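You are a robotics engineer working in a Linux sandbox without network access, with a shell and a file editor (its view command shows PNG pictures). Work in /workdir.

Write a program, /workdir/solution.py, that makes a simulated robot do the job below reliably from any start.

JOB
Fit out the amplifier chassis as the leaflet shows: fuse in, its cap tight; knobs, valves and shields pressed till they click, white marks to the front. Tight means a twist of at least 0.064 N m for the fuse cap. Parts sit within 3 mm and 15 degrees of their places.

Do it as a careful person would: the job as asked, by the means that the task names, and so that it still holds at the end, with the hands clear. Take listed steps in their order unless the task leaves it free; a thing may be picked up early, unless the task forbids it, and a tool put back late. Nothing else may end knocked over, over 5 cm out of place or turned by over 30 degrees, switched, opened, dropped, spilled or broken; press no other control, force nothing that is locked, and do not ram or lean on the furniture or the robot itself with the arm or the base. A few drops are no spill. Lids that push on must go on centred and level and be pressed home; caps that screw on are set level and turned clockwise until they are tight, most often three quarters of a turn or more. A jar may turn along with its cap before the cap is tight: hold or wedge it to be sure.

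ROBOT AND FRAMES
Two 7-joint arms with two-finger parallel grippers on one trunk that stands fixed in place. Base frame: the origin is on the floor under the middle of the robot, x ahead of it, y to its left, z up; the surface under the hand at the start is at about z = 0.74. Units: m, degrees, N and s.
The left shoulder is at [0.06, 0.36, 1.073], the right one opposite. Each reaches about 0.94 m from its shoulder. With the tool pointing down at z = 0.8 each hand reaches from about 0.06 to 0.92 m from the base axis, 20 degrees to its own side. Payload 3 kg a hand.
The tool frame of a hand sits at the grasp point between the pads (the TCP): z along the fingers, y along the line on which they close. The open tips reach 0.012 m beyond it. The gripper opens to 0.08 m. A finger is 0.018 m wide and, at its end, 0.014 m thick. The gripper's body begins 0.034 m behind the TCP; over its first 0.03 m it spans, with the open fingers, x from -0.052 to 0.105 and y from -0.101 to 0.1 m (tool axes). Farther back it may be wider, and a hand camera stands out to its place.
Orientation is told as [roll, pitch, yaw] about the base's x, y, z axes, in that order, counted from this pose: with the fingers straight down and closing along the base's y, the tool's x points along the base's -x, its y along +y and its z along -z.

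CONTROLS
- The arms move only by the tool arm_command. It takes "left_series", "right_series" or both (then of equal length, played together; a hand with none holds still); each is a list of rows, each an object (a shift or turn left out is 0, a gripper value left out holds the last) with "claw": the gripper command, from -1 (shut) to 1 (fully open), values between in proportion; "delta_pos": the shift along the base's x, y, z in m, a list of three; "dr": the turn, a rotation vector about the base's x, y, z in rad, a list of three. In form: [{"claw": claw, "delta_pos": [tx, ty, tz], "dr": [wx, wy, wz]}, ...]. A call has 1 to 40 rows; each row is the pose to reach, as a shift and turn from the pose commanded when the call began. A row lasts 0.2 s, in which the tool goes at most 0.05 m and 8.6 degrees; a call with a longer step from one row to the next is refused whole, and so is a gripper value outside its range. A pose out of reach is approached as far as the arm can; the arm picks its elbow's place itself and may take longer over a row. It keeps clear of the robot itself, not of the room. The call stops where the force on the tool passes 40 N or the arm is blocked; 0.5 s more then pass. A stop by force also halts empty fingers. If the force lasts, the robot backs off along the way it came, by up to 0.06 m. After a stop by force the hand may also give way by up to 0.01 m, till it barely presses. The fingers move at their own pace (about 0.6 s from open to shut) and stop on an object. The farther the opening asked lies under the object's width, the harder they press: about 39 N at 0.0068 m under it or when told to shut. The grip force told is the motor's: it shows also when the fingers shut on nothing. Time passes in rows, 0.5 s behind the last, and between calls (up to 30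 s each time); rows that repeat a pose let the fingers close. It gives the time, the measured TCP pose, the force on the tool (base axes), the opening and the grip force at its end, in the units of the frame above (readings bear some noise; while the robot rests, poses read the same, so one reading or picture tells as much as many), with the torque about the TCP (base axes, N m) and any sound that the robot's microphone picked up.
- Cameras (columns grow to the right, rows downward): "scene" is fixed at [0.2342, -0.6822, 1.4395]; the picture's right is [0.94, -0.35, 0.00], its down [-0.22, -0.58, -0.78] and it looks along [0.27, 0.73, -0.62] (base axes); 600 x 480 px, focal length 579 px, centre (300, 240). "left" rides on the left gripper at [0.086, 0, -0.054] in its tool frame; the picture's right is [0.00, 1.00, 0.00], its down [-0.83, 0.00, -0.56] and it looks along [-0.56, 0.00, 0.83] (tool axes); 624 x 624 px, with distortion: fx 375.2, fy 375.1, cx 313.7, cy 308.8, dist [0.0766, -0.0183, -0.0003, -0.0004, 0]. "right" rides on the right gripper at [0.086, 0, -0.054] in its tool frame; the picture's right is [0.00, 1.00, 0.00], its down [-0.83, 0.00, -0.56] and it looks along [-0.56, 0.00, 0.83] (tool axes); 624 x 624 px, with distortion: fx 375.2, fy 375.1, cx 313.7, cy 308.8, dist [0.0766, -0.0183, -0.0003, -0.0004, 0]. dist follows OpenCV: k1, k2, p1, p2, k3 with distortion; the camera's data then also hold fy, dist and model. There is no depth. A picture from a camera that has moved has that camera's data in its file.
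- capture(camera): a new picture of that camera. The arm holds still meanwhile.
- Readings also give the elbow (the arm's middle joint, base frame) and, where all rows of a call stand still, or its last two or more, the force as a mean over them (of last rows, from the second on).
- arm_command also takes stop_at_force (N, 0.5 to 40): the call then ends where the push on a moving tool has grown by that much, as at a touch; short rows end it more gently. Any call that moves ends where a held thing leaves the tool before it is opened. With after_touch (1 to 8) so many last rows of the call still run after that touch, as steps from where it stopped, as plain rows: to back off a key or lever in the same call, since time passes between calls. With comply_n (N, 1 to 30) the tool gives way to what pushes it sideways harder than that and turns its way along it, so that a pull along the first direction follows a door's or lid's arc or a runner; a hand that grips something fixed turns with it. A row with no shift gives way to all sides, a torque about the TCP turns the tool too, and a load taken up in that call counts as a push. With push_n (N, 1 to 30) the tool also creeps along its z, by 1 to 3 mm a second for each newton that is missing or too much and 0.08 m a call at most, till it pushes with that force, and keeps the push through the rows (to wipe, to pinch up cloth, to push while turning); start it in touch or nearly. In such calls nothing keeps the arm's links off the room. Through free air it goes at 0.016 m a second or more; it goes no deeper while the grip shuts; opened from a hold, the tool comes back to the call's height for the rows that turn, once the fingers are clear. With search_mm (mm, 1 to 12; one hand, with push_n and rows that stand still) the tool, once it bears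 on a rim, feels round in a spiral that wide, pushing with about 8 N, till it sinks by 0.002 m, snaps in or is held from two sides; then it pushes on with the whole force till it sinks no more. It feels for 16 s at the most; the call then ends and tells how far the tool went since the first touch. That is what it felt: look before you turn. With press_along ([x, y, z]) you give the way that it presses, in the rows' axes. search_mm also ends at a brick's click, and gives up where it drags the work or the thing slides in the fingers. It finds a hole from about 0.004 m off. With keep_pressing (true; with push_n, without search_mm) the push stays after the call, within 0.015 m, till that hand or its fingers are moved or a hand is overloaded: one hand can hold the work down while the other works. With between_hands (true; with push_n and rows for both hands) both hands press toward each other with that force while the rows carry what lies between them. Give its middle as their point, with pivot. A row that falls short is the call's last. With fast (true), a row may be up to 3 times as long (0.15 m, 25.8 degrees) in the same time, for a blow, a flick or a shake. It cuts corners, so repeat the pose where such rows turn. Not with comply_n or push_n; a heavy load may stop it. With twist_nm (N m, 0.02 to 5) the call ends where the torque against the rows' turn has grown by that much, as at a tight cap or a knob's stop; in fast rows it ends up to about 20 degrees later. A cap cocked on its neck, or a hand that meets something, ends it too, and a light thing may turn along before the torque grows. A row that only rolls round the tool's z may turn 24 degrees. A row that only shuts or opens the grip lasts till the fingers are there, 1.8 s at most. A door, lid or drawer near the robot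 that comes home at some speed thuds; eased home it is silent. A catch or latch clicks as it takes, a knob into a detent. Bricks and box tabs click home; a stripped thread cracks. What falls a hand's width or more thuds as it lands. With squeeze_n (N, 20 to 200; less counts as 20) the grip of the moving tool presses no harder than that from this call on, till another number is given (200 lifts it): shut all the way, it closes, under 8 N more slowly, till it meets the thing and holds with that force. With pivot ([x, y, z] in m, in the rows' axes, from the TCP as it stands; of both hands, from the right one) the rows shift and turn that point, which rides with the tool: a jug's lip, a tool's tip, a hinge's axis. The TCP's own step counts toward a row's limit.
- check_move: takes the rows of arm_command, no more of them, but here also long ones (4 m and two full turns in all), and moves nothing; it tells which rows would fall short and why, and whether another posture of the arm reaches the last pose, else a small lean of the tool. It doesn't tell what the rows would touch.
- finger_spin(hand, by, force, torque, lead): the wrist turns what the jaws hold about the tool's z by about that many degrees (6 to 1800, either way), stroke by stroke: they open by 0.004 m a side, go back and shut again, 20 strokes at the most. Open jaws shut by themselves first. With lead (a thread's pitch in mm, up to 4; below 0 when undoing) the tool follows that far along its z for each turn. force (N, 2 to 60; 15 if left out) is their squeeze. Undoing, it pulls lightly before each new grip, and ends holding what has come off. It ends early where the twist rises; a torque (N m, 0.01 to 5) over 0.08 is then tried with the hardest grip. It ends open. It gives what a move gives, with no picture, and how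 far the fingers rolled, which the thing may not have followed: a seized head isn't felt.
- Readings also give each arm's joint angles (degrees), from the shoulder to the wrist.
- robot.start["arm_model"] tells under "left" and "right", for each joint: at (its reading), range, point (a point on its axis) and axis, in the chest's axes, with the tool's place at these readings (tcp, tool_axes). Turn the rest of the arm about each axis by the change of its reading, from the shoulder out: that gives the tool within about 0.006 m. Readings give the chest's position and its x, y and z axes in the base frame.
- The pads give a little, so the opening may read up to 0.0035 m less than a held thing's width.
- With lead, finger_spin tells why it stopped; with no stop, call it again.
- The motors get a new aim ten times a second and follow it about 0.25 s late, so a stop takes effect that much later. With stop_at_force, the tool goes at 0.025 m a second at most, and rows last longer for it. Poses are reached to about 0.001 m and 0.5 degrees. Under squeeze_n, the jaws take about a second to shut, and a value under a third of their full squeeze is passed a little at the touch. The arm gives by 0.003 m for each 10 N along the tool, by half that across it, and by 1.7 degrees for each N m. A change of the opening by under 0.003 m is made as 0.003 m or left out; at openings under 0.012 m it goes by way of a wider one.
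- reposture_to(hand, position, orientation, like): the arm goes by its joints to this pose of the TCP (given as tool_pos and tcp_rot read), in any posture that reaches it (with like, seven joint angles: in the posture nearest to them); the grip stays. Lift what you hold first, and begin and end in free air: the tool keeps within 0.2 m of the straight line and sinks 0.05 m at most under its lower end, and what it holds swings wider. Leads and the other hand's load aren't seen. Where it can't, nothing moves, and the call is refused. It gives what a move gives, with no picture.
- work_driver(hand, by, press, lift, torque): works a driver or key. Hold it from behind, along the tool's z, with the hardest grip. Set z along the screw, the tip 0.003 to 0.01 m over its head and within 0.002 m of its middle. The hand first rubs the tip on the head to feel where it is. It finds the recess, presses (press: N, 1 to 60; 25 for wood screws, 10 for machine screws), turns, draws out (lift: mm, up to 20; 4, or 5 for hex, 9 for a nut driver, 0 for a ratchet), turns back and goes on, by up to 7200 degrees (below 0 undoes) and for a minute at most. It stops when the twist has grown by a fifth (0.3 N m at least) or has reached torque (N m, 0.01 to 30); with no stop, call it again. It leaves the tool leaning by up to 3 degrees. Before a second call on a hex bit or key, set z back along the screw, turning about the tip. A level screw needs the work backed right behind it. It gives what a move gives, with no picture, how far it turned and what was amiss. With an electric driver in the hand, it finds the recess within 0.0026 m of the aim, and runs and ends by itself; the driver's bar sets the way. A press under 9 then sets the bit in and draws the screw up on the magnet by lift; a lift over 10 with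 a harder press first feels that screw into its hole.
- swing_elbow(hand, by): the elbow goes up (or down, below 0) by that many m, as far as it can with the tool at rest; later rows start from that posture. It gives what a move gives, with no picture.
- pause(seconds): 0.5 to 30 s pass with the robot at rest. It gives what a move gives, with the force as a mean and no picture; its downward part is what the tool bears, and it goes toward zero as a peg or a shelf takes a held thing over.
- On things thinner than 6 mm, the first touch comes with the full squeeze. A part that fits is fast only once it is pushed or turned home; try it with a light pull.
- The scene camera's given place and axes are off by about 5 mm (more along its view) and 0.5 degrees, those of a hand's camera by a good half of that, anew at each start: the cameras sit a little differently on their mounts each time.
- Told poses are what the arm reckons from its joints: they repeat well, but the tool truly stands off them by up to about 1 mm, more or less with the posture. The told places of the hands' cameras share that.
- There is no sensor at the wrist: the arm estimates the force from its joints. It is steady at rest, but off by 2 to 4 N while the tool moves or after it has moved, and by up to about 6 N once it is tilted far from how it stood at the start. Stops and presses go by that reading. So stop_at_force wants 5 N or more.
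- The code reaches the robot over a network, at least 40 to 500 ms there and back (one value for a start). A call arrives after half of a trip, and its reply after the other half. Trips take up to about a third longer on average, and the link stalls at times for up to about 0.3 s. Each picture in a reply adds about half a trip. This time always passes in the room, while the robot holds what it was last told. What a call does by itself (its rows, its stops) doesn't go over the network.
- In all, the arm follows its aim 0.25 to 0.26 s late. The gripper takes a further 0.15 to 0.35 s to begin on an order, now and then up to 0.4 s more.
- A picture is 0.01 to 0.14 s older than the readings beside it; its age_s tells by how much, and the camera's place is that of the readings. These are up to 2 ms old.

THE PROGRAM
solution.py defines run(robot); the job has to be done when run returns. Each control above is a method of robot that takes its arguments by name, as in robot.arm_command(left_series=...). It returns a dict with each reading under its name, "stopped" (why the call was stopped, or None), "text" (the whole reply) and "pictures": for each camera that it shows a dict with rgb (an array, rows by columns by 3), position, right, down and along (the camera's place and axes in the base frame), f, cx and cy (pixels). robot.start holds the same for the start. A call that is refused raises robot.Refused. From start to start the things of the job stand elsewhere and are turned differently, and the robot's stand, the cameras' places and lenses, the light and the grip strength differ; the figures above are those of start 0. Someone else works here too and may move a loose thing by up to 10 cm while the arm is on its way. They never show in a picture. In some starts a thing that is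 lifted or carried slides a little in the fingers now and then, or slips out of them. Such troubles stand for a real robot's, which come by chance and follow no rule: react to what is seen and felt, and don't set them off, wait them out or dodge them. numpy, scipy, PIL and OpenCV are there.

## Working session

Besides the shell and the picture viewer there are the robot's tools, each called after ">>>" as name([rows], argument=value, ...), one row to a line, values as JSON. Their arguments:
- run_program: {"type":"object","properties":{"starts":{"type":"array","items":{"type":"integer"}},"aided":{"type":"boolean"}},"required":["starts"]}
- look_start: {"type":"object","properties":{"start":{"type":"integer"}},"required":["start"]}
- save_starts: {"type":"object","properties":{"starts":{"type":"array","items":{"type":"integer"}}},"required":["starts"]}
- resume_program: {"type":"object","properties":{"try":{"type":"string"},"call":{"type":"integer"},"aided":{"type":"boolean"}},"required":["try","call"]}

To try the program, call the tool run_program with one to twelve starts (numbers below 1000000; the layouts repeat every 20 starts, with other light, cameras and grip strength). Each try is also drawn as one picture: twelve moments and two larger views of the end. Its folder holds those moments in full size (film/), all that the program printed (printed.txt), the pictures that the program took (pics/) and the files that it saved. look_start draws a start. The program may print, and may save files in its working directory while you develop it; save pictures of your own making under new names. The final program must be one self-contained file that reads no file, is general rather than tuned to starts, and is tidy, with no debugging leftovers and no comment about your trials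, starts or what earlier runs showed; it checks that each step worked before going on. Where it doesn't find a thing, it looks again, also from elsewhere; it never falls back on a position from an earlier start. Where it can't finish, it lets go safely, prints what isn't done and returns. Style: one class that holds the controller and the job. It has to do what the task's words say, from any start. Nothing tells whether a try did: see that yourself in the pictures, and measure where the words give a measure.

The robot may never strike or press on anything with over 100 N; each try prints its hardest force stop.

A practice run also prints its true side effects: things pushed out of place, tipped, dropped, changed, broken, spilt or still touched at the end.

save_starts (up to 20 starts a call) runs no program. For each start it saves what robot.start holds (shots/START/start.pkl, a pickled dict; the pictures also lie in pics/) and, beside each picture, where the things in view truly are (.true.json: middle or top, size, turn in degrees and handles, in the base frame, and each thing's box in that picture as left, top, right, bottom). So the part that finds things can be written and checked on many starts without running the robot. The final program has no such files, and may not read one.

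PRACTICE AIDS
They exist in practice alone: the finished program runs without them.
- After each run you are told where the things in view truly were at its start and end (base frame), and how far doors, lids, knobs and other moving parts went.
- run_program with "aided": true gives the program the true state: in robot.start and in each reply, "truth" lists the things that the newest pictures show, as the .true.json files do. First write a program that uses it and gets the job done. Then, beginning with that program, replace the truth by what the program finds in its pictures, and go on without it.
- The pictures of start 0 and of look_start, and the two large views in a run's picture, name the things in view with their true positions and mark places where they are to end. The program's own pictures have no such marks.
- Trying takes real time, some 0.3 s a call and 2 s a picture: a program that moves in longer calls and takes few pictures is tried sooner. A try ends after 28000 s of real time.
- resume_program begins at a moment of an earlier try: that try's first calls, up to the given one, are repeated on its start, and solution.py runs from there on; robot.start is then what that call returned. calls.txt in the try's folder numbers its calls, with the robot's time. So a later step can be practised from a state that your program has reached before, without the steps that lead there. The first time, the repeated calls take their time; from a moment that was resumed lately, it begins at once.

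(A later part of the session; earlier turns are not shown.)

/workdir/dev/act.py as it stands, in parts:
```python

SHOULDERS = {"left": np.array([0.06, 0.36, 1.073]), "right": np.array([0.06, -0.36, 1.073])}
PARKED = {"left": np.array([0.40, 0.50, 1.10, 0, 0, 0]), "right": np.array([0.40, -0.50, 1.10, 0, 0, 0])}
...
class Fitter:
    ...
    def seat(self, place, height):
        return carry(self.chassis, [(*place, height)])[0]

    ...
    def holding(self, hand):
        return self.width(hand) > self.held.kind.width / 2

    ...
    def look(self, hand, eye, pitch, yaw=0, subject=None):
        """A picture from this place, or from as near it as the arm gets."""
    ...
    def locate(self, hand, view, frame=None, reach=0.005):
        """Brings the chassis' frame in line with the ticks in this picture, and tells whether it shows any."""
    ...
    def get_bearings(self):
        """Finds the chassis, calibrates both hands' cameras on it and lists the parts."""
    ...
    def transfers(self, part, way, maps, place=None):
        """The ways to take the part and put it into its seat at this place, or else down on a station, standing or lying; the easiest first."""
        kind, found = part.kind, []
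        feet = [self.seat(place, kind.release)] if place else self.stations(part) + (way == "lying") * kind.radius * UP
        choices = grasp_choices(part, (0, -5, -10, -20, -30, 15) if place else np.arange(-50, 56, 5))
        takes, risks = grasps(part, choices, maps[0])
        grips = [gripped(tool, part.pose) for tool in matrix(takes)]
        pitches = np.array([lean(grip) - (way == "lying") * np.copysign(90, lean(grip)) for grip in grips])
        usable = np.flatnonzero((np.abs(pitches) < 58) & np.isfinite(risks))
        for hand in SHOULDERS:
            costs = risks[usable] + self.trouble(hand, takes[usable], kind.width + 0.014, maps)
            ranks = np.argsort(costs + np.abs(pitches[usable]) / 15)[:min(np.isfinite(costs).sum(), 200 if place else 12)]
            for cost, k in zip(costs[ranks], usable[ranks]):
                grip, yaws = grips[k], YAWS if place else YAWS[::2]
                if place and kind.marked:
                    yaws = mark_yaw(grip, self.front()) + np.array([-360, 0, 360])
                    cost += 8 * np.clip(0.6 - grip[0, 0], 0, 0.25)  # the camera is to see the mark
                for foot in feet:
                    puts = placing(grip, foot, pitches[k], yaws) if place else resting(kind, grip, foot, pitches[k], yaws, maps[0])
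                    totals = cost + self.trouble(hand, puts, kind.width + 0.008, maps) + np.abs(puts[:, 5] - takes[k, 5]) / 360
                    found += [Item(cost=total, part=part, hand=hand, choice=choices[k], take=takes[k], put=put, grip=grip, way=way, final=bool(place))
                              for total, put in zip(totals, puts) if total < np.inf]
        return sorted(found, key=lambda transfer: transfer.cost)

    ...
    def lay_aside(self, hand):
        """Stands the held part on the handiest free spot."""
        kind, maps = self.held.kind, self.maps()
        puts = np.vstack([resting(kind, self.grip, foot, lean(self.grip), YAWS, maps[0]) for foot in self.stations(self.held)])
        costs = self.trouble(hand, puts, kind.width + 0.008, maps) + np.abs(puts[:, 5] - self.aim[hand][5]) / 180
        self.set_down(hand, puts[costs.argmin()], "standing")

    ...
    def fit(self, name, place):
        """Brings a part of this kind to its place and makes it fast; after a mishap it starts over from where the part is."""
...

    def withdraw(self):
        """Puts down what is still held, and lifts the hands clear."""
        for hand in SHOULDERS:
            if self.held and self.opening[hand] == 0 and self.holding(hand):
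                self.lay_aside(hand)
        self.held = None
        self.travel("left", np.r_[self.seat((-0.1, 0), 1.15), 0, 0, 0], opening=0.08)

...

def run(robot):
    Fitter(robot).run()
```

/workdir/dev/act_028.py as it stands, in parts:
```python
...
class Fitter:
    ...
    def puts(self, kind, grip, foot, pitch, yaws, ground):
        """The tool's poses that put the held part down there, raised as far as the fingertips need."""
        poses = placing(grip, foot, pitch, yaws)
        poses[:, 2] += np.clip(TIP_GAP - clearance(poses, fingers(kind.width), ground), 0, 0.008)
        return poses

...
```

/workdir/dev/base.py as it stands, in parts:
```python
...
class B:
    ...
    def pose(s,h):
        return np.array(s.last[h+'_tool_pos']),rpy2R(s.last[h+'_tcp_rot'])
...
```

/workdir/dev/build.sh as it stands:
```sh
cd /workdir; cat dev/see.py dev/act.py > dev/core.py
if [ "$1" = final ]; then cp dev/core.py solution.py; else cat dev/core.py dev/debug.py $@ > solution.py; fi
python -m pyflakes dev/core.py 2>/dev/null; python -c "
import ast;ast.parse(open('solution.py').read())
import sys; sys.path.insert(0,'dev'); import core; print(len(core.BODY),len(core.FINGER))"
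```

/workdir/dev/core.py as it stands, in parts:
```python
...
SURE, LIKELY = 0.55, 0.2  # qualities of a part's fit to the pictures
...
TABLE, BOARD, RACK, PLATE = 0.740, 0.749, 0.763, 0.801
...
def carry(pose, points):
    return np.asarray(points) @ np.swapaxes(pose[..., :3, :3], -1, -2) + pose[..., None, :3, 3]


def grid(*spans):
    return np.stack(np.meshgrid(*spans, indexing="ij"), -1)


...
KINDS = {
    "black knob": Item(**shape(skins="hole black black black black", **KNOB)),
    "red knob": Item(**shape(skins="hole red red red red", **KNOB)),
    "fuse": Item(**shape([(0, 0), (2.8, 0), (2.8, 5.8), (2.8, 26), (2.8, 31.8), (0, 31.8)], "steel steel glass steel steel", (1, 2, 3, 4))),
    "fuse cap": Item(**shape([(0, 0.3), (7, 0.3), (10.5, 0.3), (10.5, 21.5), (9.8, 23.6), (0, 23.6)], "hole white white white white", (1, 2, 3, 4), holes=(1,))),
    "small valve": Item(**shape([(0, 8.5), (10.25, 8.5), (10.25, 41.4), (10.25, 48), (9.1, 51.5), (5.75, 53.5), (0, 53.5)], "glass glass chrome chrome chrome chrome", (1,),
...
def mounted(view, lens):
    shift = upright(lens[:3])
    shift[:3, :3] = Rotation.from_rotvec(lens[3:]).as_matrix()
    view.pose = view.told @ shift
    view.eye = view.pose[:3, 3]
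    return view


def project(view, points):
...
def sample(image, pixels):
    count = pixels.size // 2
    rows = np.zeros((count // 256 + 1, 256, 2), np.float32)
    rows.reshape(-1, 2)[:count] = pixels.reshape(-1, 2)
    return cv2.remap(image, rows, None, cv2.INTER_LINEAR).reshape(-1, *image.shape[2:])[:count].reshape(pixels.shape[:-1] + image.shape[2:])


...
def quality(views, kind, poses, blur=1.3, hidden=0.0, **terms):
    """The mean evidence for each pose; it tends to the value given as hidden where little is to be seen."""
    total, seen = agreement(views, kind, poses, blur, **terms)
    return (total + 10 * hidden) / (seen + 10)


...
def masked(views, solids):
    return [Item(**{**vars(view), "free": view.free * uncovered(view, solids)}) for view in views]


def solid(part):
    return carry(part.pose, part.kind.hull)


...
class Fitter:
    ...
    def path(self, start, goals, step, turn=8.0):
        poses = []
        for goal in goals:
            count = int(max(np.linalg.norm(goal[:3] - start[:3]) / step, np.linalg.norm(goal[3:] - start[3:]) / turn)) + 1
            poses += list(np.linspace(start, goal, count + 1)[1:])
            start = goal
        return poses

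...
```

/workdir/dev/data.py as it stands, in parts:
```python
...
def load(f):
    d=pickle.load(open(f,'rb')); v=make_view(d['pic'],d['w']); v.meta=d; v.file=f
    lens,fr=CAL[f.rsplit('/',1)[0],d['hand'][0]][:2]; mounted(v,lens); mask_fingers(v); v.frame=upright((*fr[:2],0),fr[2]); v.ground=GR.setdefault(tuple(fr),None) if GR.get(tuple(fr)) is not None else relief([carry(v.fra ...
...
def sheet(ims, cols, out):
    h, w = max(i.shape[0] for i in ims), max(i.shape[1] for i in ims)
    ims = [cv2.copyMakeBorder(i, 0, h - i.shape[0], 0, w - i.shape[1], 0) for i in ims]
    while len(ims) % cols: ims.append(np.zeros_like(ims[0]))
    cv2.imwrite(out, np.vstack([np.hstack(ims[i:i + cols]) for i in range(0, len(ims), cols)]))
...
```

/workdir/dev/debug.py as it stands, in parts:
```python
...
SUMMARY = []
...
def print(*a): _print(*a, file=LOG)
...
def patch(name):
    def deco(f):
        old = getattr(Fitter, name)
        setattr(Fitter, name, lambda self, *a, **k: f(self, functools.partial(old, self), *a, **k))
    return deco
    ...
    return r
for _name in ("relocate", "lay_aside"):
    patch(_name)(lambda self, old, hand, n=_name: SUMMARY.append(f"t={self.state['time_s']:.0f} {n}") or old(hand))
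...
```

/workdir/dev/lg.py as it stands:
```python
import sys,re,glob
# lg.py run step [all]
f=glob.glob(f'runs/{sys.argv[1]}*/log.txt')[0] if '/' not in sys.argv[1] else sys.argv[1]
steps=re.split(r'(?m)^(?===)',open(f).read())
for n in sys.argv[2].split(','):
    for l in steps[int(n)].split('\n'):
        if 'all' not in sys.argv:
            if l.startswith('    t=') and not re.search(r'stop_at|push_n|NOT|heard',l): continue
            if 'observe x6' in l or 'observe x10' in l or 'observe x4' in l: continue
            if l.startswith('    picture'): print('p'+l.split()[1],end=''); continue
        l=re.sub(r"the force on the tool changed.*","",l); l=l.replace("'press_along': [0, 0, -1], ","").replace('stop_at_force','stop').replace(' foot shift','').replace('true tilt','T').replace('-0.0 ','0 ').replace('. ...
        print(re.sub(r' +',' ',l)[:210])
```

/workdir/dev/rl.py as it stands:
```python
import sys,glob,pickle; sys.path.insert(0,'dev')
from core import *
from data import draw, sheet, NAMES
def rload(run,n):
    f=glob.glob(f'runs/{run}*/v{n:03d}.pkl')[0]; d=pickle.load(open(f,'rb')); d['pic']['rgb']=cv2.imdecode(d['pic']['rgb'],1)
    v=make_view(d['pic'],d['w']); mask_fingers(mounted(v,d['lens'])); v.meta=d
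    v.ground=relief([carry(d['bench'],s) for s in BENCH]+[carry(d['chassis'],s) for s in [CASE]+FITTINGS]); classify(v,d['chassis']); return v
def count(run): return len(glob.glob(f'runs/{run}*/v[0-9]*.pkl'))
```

>>> run_program(starts=[245,246,247,248,249,251], aided=true)

```text
start 245: the program ran to its end; ended at 695 s after 393 calls; force stops 0; side effects: none; picture: runs/034_start245/film.png
truly, at the start (base frame, m): black pointer knob middle [0.35, 0.11, 0.757], turned -90.0 degrees; black pointer knob middle [0.35, -0.06, 0.757], turned -55.0 degrees; black pointer knob middle [0.332, 0.067, 0.757], turned 128.0 degrees; red pointer knob middle [0.35, -0.004, 0.757], turned -80.0 degrees; small valve middle [0.36, 0.245, 0.779], turned -90.0 degrees; valve shield middle [0.36, 0.32, 0.779], turned -90.0 degrees; small valve middle [0.42, 0.245, 0.779], turned -120.0 degrees; valve shield middle [0.42, 0.32, 0.779], turned -90.0 degrees; small valve middle [0.48, 0.245, 0.779], turned -75.0 degrees; valve shield middle [0.48, 0.32, 0.779], turned -90.0 degrees; power valve middle [0.505, -0.208, 0.8], turned -70.0 degrees; power valve middle [0.435, -0.208, 0.8], turned -90.0 degrees; rectifier valve middle [0.365, -0.208, 0.792], turned -125.0 degrees; fuse cap middle [0.33, -0.136, 0.761], turned 65.0 degrees; amplifier chassis middle [0.49, 0.02, 0.806], turned -90.0 degrees; brown parts board middle [0.45, 0.02, 0.752], turned -90.0 degrees
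truly, at the end (base frame, m): black pointer knob middle [0.435, 0.02, 0.813], turned -91.0 degrees; black pointer knob middle [0.435, 0.075, 0.813], turned -90.0 degrees; black pointer knob middle [0.435, 0.13, 0.813], turned -90.0 degrees; red pointer knob middle [0.435, -0.035, 0.813], turned -90.0 degrees; small valve middle [0.484, 0.02, 0.83], turned -90.0 degrees; valve shield middle [0.484, 0.02, 0.832], turned -90.0 degrees; small valve middle [0.484, 0.075, 0.83], turned -90.0 degrees; valve shield middle [0.484, 0.075, 0.832], turned -120.0 degrees; small valve middle [0.484, 0.13, 0.83], turned -91.0 degrees; valve shield middle [0.484, 0.13, 0.832], turned -120.0 degrees; power valve middle [0.538, 0.023, 0.853], turned -90.0 degrees; power valve middle [0.538, 0.078, 0.853], turned -90.0 degrees; rectifier valve middle [0.538, -0.032, 0.845], turned -92.0 degrees; fuse cap middle [0.484, -0.055, 0.825], turned 74.0 degrees; amplifier chassis middle [0.49, 0.02, 0.806], turned -90.0 degrees; brown parts board middle [0.45, 0.02, 0.752], turned -90.0 degrees
t=198 black knob (-0.055, 0.0) ok after 2 plans
bl bl bl U re fu fus .45 .26 .12 sm U sm sm sh shs sh re po U po | fitted 15 sim 695s real 814s

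start 246: the program ran to its end; ended at 854 s after 413 calls; force stops 0; side effects: none; picture: runs/034_start246/film.png
truly, at the start (base frame, m): black pointer knob middle [0.45, 0.11, 0.757], turned -90.0 degrees; black pointer knob middle [0.465, -0.053, 0.757], turned 55.0 degrees; black pointer knob middle [0.45, 0.053, 0.757], turned -120.0 degrees; red pointer knob middle [0.45, -0.004, 0.757], turned -80.0 degrees; small valve middle [0.46, 0.245, 0.779], turned -90.0 degrees; valve shield middle [0.46, 0.32, 0.779], turned -90.0 degrees; small valve middle [0.52, 0.245, 0.779], turned -120.0 degrees; valve shield middle [0.52, 0.32, 0.779], turned -90.0 degrees; small valve middle [0.58, 0.245, 0.779], turned -75.0 degrees; valve shield middle [0.601, 0.325, 0.764], turned 27.0 degrees; power valve middle [0.605, -0.208, 0.8], turned -70.0 degrees; power valve middle [0.535, -0.208, 0.8], turned -90.0 degrees; rectifier valve middle [0.465, -0.208, 0.792], turned -125.0 degrees; fuse cap middle [0.579, -0.355, 0.75], turned 15.0 degrees; amplifier chassis middle [0.59, 0.02, 0.806], turned -90.0 degrees; brown parts board middle [0.55, 0.02, 0.752], turned -90.0 degrees
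truly, at the end (base frame, m): black pointer knob middle [0.535, 0.13, 0.813], turned -91.0 degrees; black pointer knob middle [0.535, 0.02, 0.813], turned -90.0 degrees; black pointer knob middle [0.535, 0.075, 0.813], turned -90.0 degrees; red pointer knob middle [0.535, -0.035, 0.813], turned -90.0 degrees; small valve middle [0.584, 0.02, 0.83], turned -93.0 degrees; valve shield middle [0.584, 0.02, 0.832], turned -90.0 degrees; small valve middle [0.584, 0.075, 0.83], turned -91.0 degrees; valve shield middle [0.584, 0.075, 0.832], turned -121.0 degrees; small valve middle [0.584, 0.13, 0.83], turned -92.0 degrees; valve shield middle [0.584, 0.13, 0.832], turned -168.0 degrees; rectifier valve middle [0.638, -0.032, 0.845], turned -95.0 degrees; fuse cap middle [0.584, -0.055, 0.825], turned 69.0 degrees; amplifier chassis middle [0.59, 0.02, 0.806], turned -90.0 degrees; brown parts board middle [0.55, 0.02, 0.752], turned -90.0 degrees
t=455 fuse cap (-0.006, -0.075) ok after 2 plans; t=740 shield (-0.006, 0.11) ok after 3 plans
bl bl bl re U fu U fu .36 .08 .07 .23 .42 sm sm sms sh shs U sh re po po | fitted 15 sim 854s real 936s

start 247: the program ran to its end; ended at 689 s after 391 calls; force stops 0; side effects: none; picture: runs/034_start247/film.png
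truly, at the start (base frame, m): long fuse middle [0.515, -0.335, 0.765], turned -90.0 degrees; black pointer knob middle [0.5, 0.06, 0.757], turned -90.0 degrees; black pointer knob middle [0.5, -0.11, 0.757], turned -55.0 degrees; black pointer knob middle [0.5, 0.003, 0.757], turned -120.0 degrees; red pointer knob middle [0.5, -0.054, 0.757], turned -80.0 degrees; small valve middle [0.51, 0.195, 0.779], turned -90.0 degrees; valve shield middle [0.51, 0.27, 0.779], turned -90.0 degrees; small valve middle [0.57, 0.195, 0.779], turned -120.0 degrees; valve shield middle [0.57, 0.27, 0.779], turned -90.0 degrees; small valve middle [0.63, 0.195, 0.779], turned -75.0 degrees; valve shield middle [0.63, 0.27, 0.779], turned -90.0 degrees; power valve middle [0.655, -0.258, 0.8], turned -70.0 degrees; power valve middle [0.585, -0.258, 0.8], turned -90.0 degrees; rectifier valve middle [0.515, -0.258, 0.792], turned -125.0 degrees; fuse cap middle [0.494, -0.41, 0.75], turned -13.0 degrees; amplifier chassis middle [0.64, -0.03, 0.806], turned -90.0 degrees
truly, at the end (base frame, m): black pointer knob middle [0.585, -0.03, 0.813], turned -91.0 degrees; black pointer knob middle [0.585, 0.08, 0.813], turned -89.0 degrees; black pointer knob middle [0.585, 0.025, 0.813], turned -89.0 degrees; small valve middle [0.634, -0.03, 0.83], turned -90.0 degrees; valve shield middle [0.634, -0.03, 0.832], turned -90.0 degrees; small valve middle [0.634, 0.025, 0.83], turned -91.0 degrees; valve shield middle [0.634, 0.025, 0.832], turned -120.0 degrees; small valve middle [0.634, 0.08, 0.83], turned -90.0 degrees; valve shield middle [0.634, 0.08, 0.832], turned -60.0 degrees; amplifier chassis middle [0.64, -0.03, 0.806], turned -90.0 degrees; brown parts board middle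 [0.6, -0.03, 0.752], turned -90.0 degrees
t=387 fuse cap (-0.006, -0.075) ok after 2 plans
bls bl bls re fus U fu .20 .13 0.04 .23 sm sm sm shs sh shs re po po | fitted 15 sim 689s real 801s

start 248: the program ran to its end; ended at 731 s after 385 calls; force stops 0; side effects: none; picture: runs/034_start248/film.png
truly, at the start (base frame, m): long fuse middle [0.515, -0.235, 0.765], turned -90.0 degrees; black pointer knob middle [0.5, 0.16, 0.757], turned -90.0 degrees; black pointer knob middle [0.5, -0.01, 0.757], turned -55.0 degrees; black pointer knob middle [0.511, 0.122, 0.757], turned -39.0 degrees; red pointer knob middle [0.5, 0.046, 0.757], turned -80.0 degrees; small valve middle [0.51, 0.295, 0.779], turned -90.0 degrees; valve shield middle [0.522, 0.355, 0.764], turned -26.0 degrees; small valve middle [0.57, 0.295, 0.779], turned -120.0 degrees; valve shield middle [0.57, 0.37, 0.779], turned -90.0 degrees; small valve middle [0.63, 0.295, 0.779], turned -75.0 degrees; valve shield middle [0.63, 0.37, 0.779], turned -90.0 degrees; power valve middle [0.655, -0.158, 0.8], turned -70.0 degrees; power valve middle [0.585, -0.158, 0.8], turned -90.0 degrees; rectifier valve middle [0.515, -0.158, 0.792], turned -125.0 degrees; fuse cap middle [0.462, -0.243, 0.761], turned 128.0 degrees; amplifier chassis middle [0.64, 0.07, 0.806], turned -90.0 degrees
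truly, at the end (base frame, m): black pointer knob middle [0.585, 0.18, 0.813], turned -90.0 degrees; black pointer knob middle [0.585, 0.125, 0.813], turned -89.0 degrees; black pointer knob middle [0.585, 0.07, 0.813], turned -91.0 degrees; red pointer knob middle [0.585, 0.015, 0.813], turned -89.0 degrees; small valve middle [0.634, 0.07, 0.83], turned -89.0 degrees; valve shield middle [0.634, 0.18, 0.832], turned 165.0 degrees; small valve middle [0.634, 0.125, 0.83], turned -90.0 degrees; valve shield middle [0.634, 0.07, 0.832], turned -90.0 degrees; small valve middle [0.634, 0.18, 0.83], turned -90.0 degrees; valve shield middle [0.634, 0.125, 0.832], turned -120.0 degrees; power valve middle [0.688, 0.073, 0.853], turned -86.0 degrees; power valve middle [0.688, 0.128, 0.853], turned -91.0 degrees; rectifier valve middle [0.688, 0.018, 0.845], turned -91.0 degrees; fuse cap middle [0.634, -0.005, 0.825], turned 128.0 degrees; amplifier chassis middle [0.64, 0.07, 0.806], turned -90.0 degrees; brown parts board middle [0.6, 0.07, 0.752], turned -90.0 degrees
t=596 slid shield [-0.1  0.   9.7] lean 0 spin -0; t=618 shield (-0.006, 0.11) ok after 2 plans
bl bl bl re fu fu 0.09 .42 .24 .14 sm sm sm sh sh U sh re po po | fitted 15 sim 731s real 828s

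start 249: the program ran to its end; ended at 687 s after 382 calls; force stops 0; side effects: none; picture: runs/034_start249/film.png
truly, at the start (base frame, m): long fuse middle [0.615, -0.335, 0.765], turned -90.0 degrees; black pointer knob middle [0.6, 0.06, 0.757], turned -90.0 degrees; black pointer knob middle [0.585, -0.109, 0.757], turned 43.0 degrees; black pointer knob middle [0.6, 0.003, 0.757], turned -120.0 degrees; red pointer knob middle [0.585, -0.063, 0.757], turned -26.0 degrees; small valve middle [0.61, 0.195, 0.779], turned -90.0 degrees; valve shield middle [0.592, 0.273, 0.764], turned 37.0 degrees; small valve middle [0.67, 0.195, 0.779], turned -120.0 degrees; valve shield middle [0.67, 0.27, 0.779], turned -90.0 degrees; small valve middle [0.73, 0.195, 0.779], turned -75.0 degrees; valve shield middle [0.73, 0.27, 0.779], turned -90.0 degrees; power valve middle [0.755, -0.258, 0.8], turned -70.0 degrees; power valve middle [0.685, -0.258, 0.8], turned -90.0 degrees; rectifier valve middle [0.615, -0.258, 0.792], turned -125.0 degrees; fuse cap middle [0.592, -0.37, 0.761], turned 80.0 degrees; amplifier chassis middle [0.74, -0.03, 0.806], turned -90.0 degrees
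truly, at the end (base frame, m): black pointer knob middle [0.685, 0.025, 0.813], turned -91.0 degrees; black pointer knob middle [0.685, 0.08, 0.813], turned -90.0 degrees; black pointer knob middle [0.685, -0.03, 0.813], turned -88.0 degrees; red pointer knob middle [0.685, -0.085, 0.813], turned -91.0 degrees; valve shield middle [0.734, 0.08, 0.832], turned -118.0 degrees; small valve middle [0.734, 0.025, 0.83], turned -87.0 degrees; valve shield middle [0.734, -0.03, 0.832], turned -91.0 degrees; small valve middle [0.734, 0.08, 0.83], turned -87.0 degrees; valve shield middle [0.734, 0.025, 0.832], turned -60.0 degrees; power valve middle [0.788, -0.027, 0.853], turned -89.0 degrees; power valve middle [0.788, 0.028, 0.853], turned -90.0 degrees; rectifier valve middle [0.788, -0.082, 0.845], turned -88.0 degrees; fuse cap middle [0.734, -0.105, 0.825], turned 39.0 degrees; amplifier chassis middle [0.74, -0.03, 0.806], turned -90.0 degrees; brown parts board middle [0.7, -0.03, 0.752], turned -90.0 degrees
t=583 shield (-0.006, 0.11) ok after 3 plans
bl bl bl re fu fu .39 .46 .53 sm sm sm sh shs sh re po po | fitted 15 sim 686s real 802s

start 251: the program ran to its end; ended at 674 s after 409 calls; force stops 0; side effects: none; picture: runs/034_start251/film.png
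truly, at the start (base frame, m): long fuse middle [0.565, -0.235, 0.765], turned -90.0 degrees; black pointer knob middle [0.55, 0.16, 0.757], turned -90.0 degrees; black pointer knob middle [0.546, 0.0, 0.757], turned 29.0 degrees; black pointer knob middle [0.55, 0.103, 0.757], turned -120.0 degrees; red pointer knob middle [0.55, 0.046, 0.757], turned -80.0 degrees; small valve middle [0.56, 0.295, 0.779], turned -90.0 degrees; valve shield middle [0.546, 0.389, 0.764], turned 27.0 degrees; small valve middle [0.62, 0.295, 0.779], turned -120.0 degrees; valve shield middle [0.62, 0.37, 0.779], turned -90.0 degrees; small valve middle [0.68, 0.295, 0.779], turned -75.0 degrees; valve shield middle [0.68, 0.37, 0.779], turned -90.0 degrees; power valve middle [0.705, -0.158, 0.8], turned -70.0 degrees; power valve middle [0.635, -0.158, 0.8], turned -90.0 degrees; rectifier valve middle [0.565, -0.158, 0.792], turned -125.0 degrees; fuse cap middle [0.57, -0.3, 0.75], turned -1.0 degrees; amplifier chassis middle [0.69, 0.07, 0.806], turned -90.0 degrees
truly, at the end (base frame, m): black pointer knob middle [0.635, 0.125, 0.813], turned -91.0 degrees; black pointer knob middle [0.635, 0.18, 0.813], turned -88.0 degrees; black pointer knob middle [0.635, 0.07, 0.813], turned -90.0 degrees; red pointer knob middle [0.635, 0.015, 0.813], turned -89.0 degrees; small valve middle [0.684, 0.07, 0.83], turned -89.0 degrees; valve shield middle [0.684, 0.18, 0.832], turned -165.0 degrees; small valve middle [0.684, 0.125, 0.83], turned -91.0 degrees; valve shield middle [0.684, 0.07, 0.832], turned -90.0 degrees; small valve middle [0.684, 0.18, 0.83], turned -90.0 degrees; valve shield middle [0.684, 0.125, 0.832], turned -119.0 degrees; power valve middle [0.738, 0.073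, 0.853], turned -86.0 degrees; power valve middle [0.738, 0.128, 0.853], turned -89.0 degrees; rectifier valve middle [0.738, 0.018, 0.845], turned -91.0 degrees; fuse cap middle [0.684, -0.005, 0.825], turned 162.0 degrees; amplifier chassis middle [0.69, 0.07, 0.806], turned -90.0 degrees; brown parts board middle [0.65, 0.07, 0.752], turned -90.0 degrees
t=216 slid fuse cap [-5.4  0.   1.6] lean 13 spin 0; t=352 fuse cap (-0.006, -0.075) ok after 3 plans; t=569 shield (-0.006, 0.11) ok after 3 plans
bl bl bls re fu fu .41 .31 .19 sm sm sm sh shs U sh re po po | fitted 15 sim 674s real 794s
```

```bash
cd /workdir && python - <<'E'
import json,glob
d=json.load(open(sorted(glob.glob('shots/0/pics/*left*.true.json'))[0]))
d=d if isinstance(d,list) else d.get('things',d)
seen=set()
for t in d:
    if t['name'] not in seen: seen.add(t['name']); print(json.dumps(t)[:420])
E
ls runs/034_start248 | grep -v pkl; ls runs/034_start248/film; ls start0/pics
```

```text
{"name": "long fuse", "centre": [0.465, -0.235, 0.765], "size": [0.006, 0.006, 0.032], "yaw": -90.0, "tilt": 0, "foot_top_z": [0.749, 0.781]}
{"name": "black pointer knob", "centre": [0.45, 0.16, 0.757], "size": [0.022, 0.021, 0.017], "yaw": -90.0, "tilt": 0, "foot_top_z": [0.749, 0.766], "box": [159, 98, 193, 134]}
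{"name": "red pointer knob", "centre": [0.45, 0.046, 0.757], "size": [0.022, 0.021, 0.017], "yaw": -80.0, "tilt": 0, "foot_top_z": [0.749, 0.766], "box": [2, 93, 48, 130]}
{"name": "small valve", "centre": [0.46, 0.295, 0.779], "size": [0.021, 0.021, 0.054], "yaw": -90.0, "tilt": 0, "foot_top_z": [0.752, 0.806], "box": [334, 116, 366, 158]}
{"name": "valve shield", "centre": [0.442, 0.386, 0.764], "size": [0.029, 0.029, 0.061], "yaw": 11.0, "tilt": 90, "foot_top_z": [0.749, 0.778], "box": [446, 49, 493, 152]}
{"name": "power valve", "centre": [0.605, -0.158, 0.8], "size": [0.033, 0.031, 0.099], "yaw": -70.0, "tilt": 0, "foot_top_z": [0.751, 0.85]}
{"name": "rectifier valve", "centre": [0.465, -0.158, 0.792], "size": [0.033, 0.031, 0.083], "yaw": -125.0, "tilt": 0, "foot_top_z": [0.751, 0.834]}
{"name": "fuse cap", "centre": [0.527, -0.306, 0.75], "size": [0.021, 0.021, 0.024], "yaw": 178.0, "tilt": 88, "foot_top_z": [0.736, 0.764]}
{"name": "amplifier chassis", "centre": [0.59, 0.07, 0.806], "size": [0.32, 0.16, 0.114], "yaw": -90.0, "tilt": 0, "foot_top_z": [0.749, 0.863], "box": [-4, 189, 281, 387]}
calls.txt
film
film.png
log.txt
pics
printed.txt
solution.py
00_0s.png
01_27s.png
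02_77s.png
03_107s.png
04_141s.png
05_181s.png
06_228s.png
07_287s.png
08_357s.png
09_473s.png
10_593s.png
11_731s.png
000_left.json
000_left.png
000_right.json
000_right.png
000_scene.json
000_scene.png
```

View /workdir/runs/034_start248/film.png

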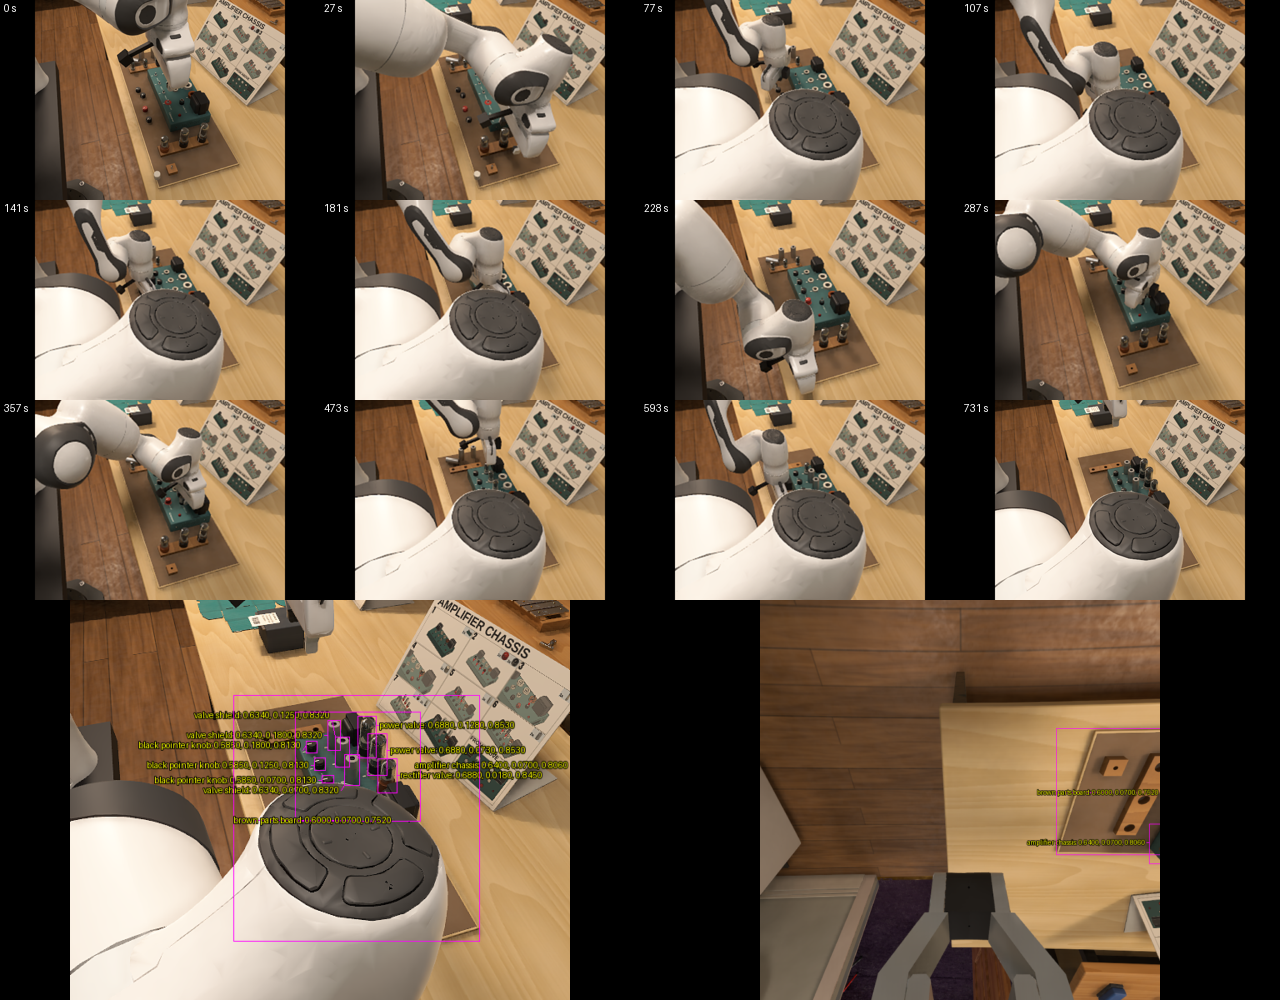

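```bash
cd /workdir && cat dev/cr.py; python dev/lg.py 034_start248 10,11,12 | grep -o "^p[0-9p]* *[a-z]*" | tr '\n' ' '
```

```text
from rl import *
# cr.py RUN n,n x,y,z(base) [half px] : crops round a point
run=sys.argv[1]; P=np.array(eval(sys.argv[3])); h=int(sys.argv[4]) if len(sys.argv)>4 else 45; ims=[]
for n in map(int,sys.argv[2].split(',')):
    v=rload(run,n); c=project(v,P[None])[0]
    if (np.abs(c-312)>330).any(): continue
    s=130/h; M=np.array([[s,0,-(c[0]-h)*s],[0,s,-(c[1]-h)*s]],np.float32)
    im=cv2.warpAffine((v.rgb/255.)**0.8*255,M,(260,260),flags=cv2.INTER_CUBIC).clip(0,255).astype(np.uint8)[::-1,::-1,::-1].copy(); cv2.putText(im,str(n),(5,20),0,0.7,(0,255,255),2); ims.append(im)
sheet(ims,min(len(ims),4),'/tmp/v.png')
p57 observe p58 observe p59 took p60 track p61 observe p62 observe p63 took p64 track p65 observe p66 observe p67 took p68 track p69 observe p70 observe p71 took p72 track p73 track 
```

```bash
cd /workdir && cat > /tmp/b.py <<'E'
import sys; sys.path.insert(0,'dev')
from rl import *
run='034_start248'; ims=[]
def crop(n,P,mm=45):
    v=rload(run,n); P=np.array(P); c=project(v,P[None])[0]
    if (np.abs(c-312)>290).any(): return
    h=mm/1000*375/((P-v.eye)@v.pose[:3,2]); s=150/h; M=np.array([[s,0,-(c[0]-h)*s],[0,s,-(c[1]-h)*s]],np.float32)
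    im=cv2.warpAffine((v.rgb/255.)**0.8*255,M,(300,300),flags=cv2.INTER_CUBIC).clip(0,255).astype(np.uint8)[::-1,::-1,::-1].copy(); cv2.putText(im,str(n),(5,20),0,0.7,(0,255,255),2); ims.append(im)
for n in (57,58,59): crop(n,(0.57,0.37,0.785))
for n in (65,66,67): crop(n,(0.522,0.355,0.764))
for n in (64,72,75,77,79,81,83,85): crop(n,(0.634,0.07,0.835))
sheet(ims[:12],4,'/tmp/v.png')
E
python /tmp/b.py
```

```text
(no output)
```

View /tmp/v.png

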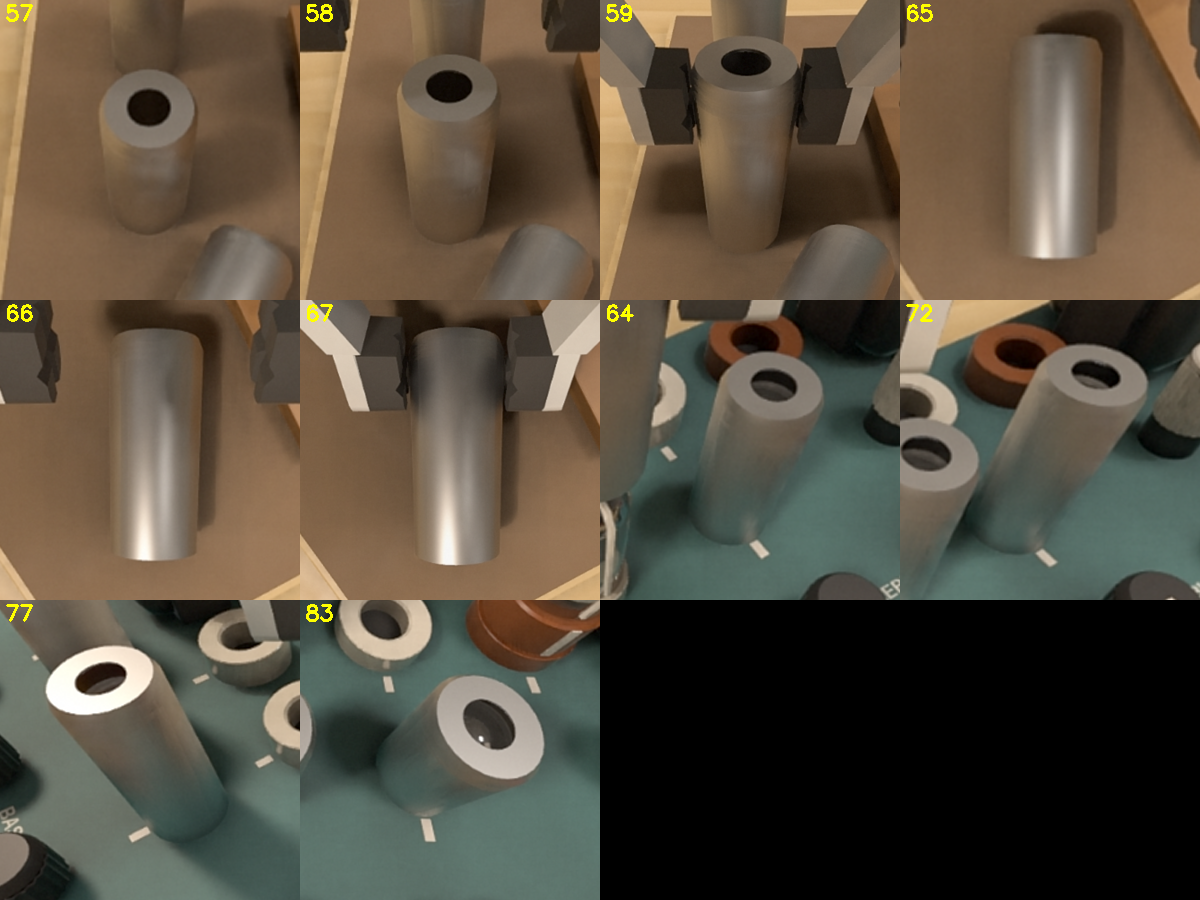

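```bash
cd /workdir && grep -h "plan .*final True" runs/03[014]_*/log.txt | grep -E "s (shield|fuse) " | sed -E 's/.*s (shield|fuse cap|fuse) rel.*(left|right) cost ([0-9.]+) .*\| ([-0-9. ]+)\] -> \[.*\| ([-0-9. ]+)\]/\1 \2 \4 > \5/' | sed 's/\.0//g; s/-0 /0 /g' | sort | uniq -c | sort -k2,3 -k1nr | head -70
```

```text
      6 fuse cap right 0 0 0 > 0 0 0
      5 fuse cap left 0 0 0 > 0 0 0
      3 fuse cap left 0 0 -10 > 0 0 0
      1 fuse cap right 0 -20 -20 > 0 -20 0
      1 fuse cap right 0 0 -20 > 0 0 0
      1 fuse cap right 0 0 -30 > 0 0 0
      1 fuse cap right 0 0 30 > 0 0 0
      1 fuse cap right 0 0 40 > 0 0 0
      1 fuse left 0 0 30 > 0 0 0
     17 fuse right 0 0 30 > 0 0 0
     19 shield left 0 0 0 > 0 0 -30
     18 shield left 0 0 0 > 0 0 0
     15 shield left 0 0 0 > 0 0 30
      2 shield left 0 0 0 > 0 0 40
```

```bash
cd /workdir && python - <<'E'
s=open('dev/act.py').read()
old="""np.abs(puts[:, 5] - takes[k, 5]) / 360
"""
new="""np.abs(puts[:, 5] - takes[k, 5]) / (60 if place and not kind.marked else 360)
"""
assert old in s; s=s.replace(old,new); open('dev/act.py','w').write(s)
E
sh dev/build.sh; cat > /tmp/b.py <<'E'
import sys,re; sys.path.insert(0,'dev')
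from rl import *
ims={}
for f in sorted(glob.glob('runs/0[23]*_start*'))[::-1]:
    l=int(f.split('start')[1])%20
    if l in ims or not glob.glob(f+'/v012.pkl'): continue
    try:
        d=pickle.load(open(f+'/v012.pkl','rb')); v=rload(f[5:],2)
    except Exception as e: continue
    if v is None: continue
    mounted(v,d['lens']) if d['hand']=='left' else 0
    P=carry(d['chassis'],grid(np.arange(0.09,-0.09,-0.0011),np.arange(0.165,-0.165,-0.0011),[PLATE])[:,:,0].reshape(-1,3))
    im=sample(v.rgb,project(v,P)).reshape(164,300,3).clip(0,255).astype(np.uint8)[...,::-1].copy(); cv2.putText(im,str(l),(5,20),0,0.7,(0,255,255),2); ims[l]=im
print(sorted(ims)); sheet([ims[k] for k in sorted(ims)],4,'/tmp/v.png')
E
python /tmp/b.py
```

```text
1125 168
[0, 1, 2, 3, 4, 5, 6, 7, 8, 9, 10, 11, 12, 13, 14, 15, 16, 17, 18, 19]
```

View /tmp/v.png

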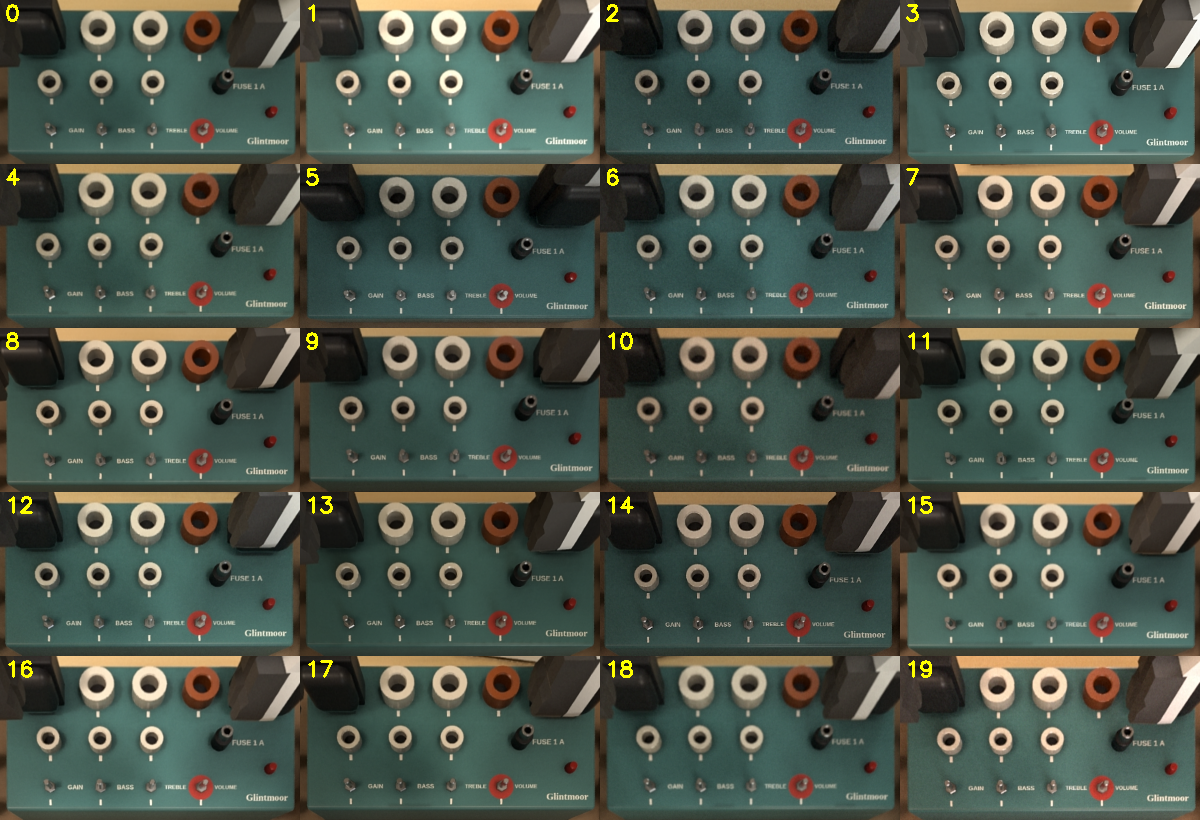

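```bash
cd /workdir && for s in 245 246 247 248; do tail -2 runs/034_start$s/log.txt | cut -c1-220; tail -1 runs/034_start$s/calls.txt | cut -c1-200; done; python -c "
from PIL import Image
im=Image.open('runs/034_start247/film.png'); im.crop((0,600,1280,1000)).save('/tmp/v.png')"
```

```text
    t=694.7 l n12 [389.1 20.1 1150.0 | 0.0 0.0 0.0] err [-0.6 0.0 -0.6 | 0.0 0.2 0.1] F [1.7, 1.2, 0.4] Tz -0.05 w 0.08 0.08   
All parts are fitted.
393 694.7 s arm_command
    t=854.0 l n12 [489.4 19.9 1150.0 | 0.0 0.0 0.0] err [-0.9 -0.6 -0.5 | 0.0 -0.3 0.1] F [-0.5, 0.6, 0.5] Tz -0.04 w 0.0798 0.08   
All parts are fitted.
413 854.0 s arm_command
    t=689.1 l n14 [541.4 -31.5 1150.0 | 0.0 0.0 0.0] err [-1.4 -0.7 -0.9 | 0.3 0.0 -0.1] F [-3.1, -2.4, 1.9] Tz -0.03 w 0.0798 0.08   
All parts are fitted.
391 689.1 s arm_command
    t=730.7 l n12 [541.1 70.6 1150.0 | 0.0 0.0 0.0] err [-1.3 0.5 -0.8 | 0.0 0.0 -0.3] F [-1.8, -1.1, -0.2] Tz -0.1 w 0.08 0.08   
All parts are fitted.
385 730.7 s arm_command
```

View /tmp/v.png

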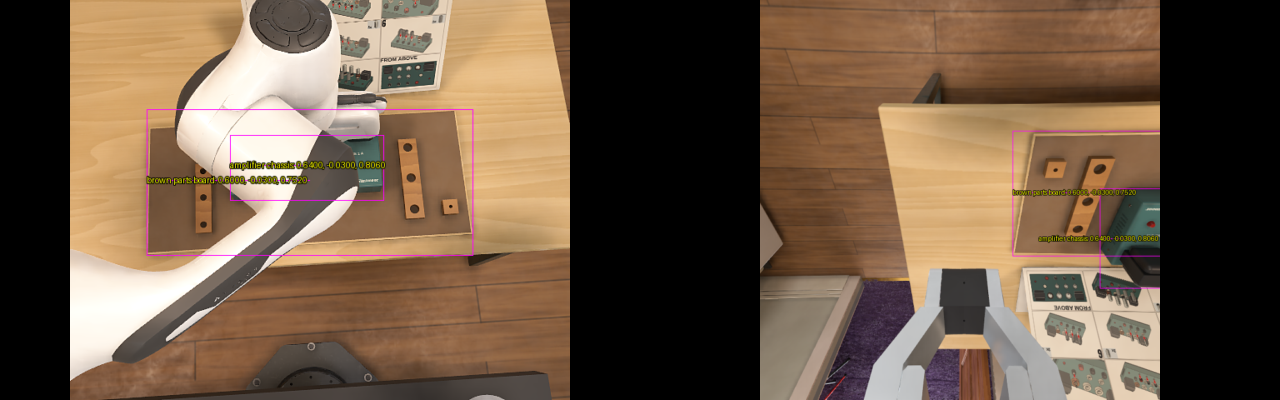

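```bash
cd /workdir && python - <<'E'
s=open('dev/act.py').read()
old=s[s.index("    def withdraw(self):"):s.index("def run(robot):")]
new='''    def empty_hands(self):
        for hand in SHOULDERS:
            if self.held and self.opening[hand] == 0 and self.holding(hand):
                self.lay_aside(hand)
        self.held = None

    def inspect(self):
        """Lifts the hands clear, and names the fitted parts that a last look doesn't show on their places."""
        views, unseen = [self.look("left", self.seat((-0.17, 0), 1.12), 0)], []
        self.locate("left", views[0])
        outermost = {place: part for (_, place), part in zip(STEPS, self.fitted)}
        for part in outermost.values():
            if quality(views, part.kind, part.pose[None], hidden=SURE)[0] < LIKELY:
                unseen.append(part.name)
            views = masked(views, [solid(part)])
        return unseen

    def run(self):
        steps = list(STEPS)
        try:
            if self.get_bearings():
                while steps and self.fit(*steps[0]):
                    del steps[0]
        except self.robot.Refused as refusal:
            print("The robot refused a move:", refusal)
        self.empty_hands()
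        undone = self.inspect() + [name for name, _ in steps]
        print("Not fitted: " + ", ".join(undone) if undone else "All parts are fitted.")


'''
s=s.replace(old,new)
s=s.replace('''SHOULDERS = {"left"''','''STEPS = [(name, place) for name, kind in KINDS.items() for place in kind.places]
SHOULDERS = {"left"''',1)
open('dev/act.py','w').write(s)
s=open('dev/debug.py').read()
s=s.replace('''for _name in ("relocate"''','''@patch("inspect")
def _(self, old):
    r = old(); views = [self.view]; qs = []
    for part in {place: part for (_, place), part in zip(STEPS, self.fitted)}.values():
        qs.append(quality(views, part.kind, part.pose[None], hidden=SURE)[0]); views = masked(views, [solid(part)])
    print("   inspect", np.array(qs), r); SUMMARY.append(f"inspect min {min(qs, default=0):.2f} {r or ''}")
    return r
for _name in ("relocate"''')
open('dev/debug.py','w').write(s)
E
sh dev/build.sh
```

```text
1125 168
```

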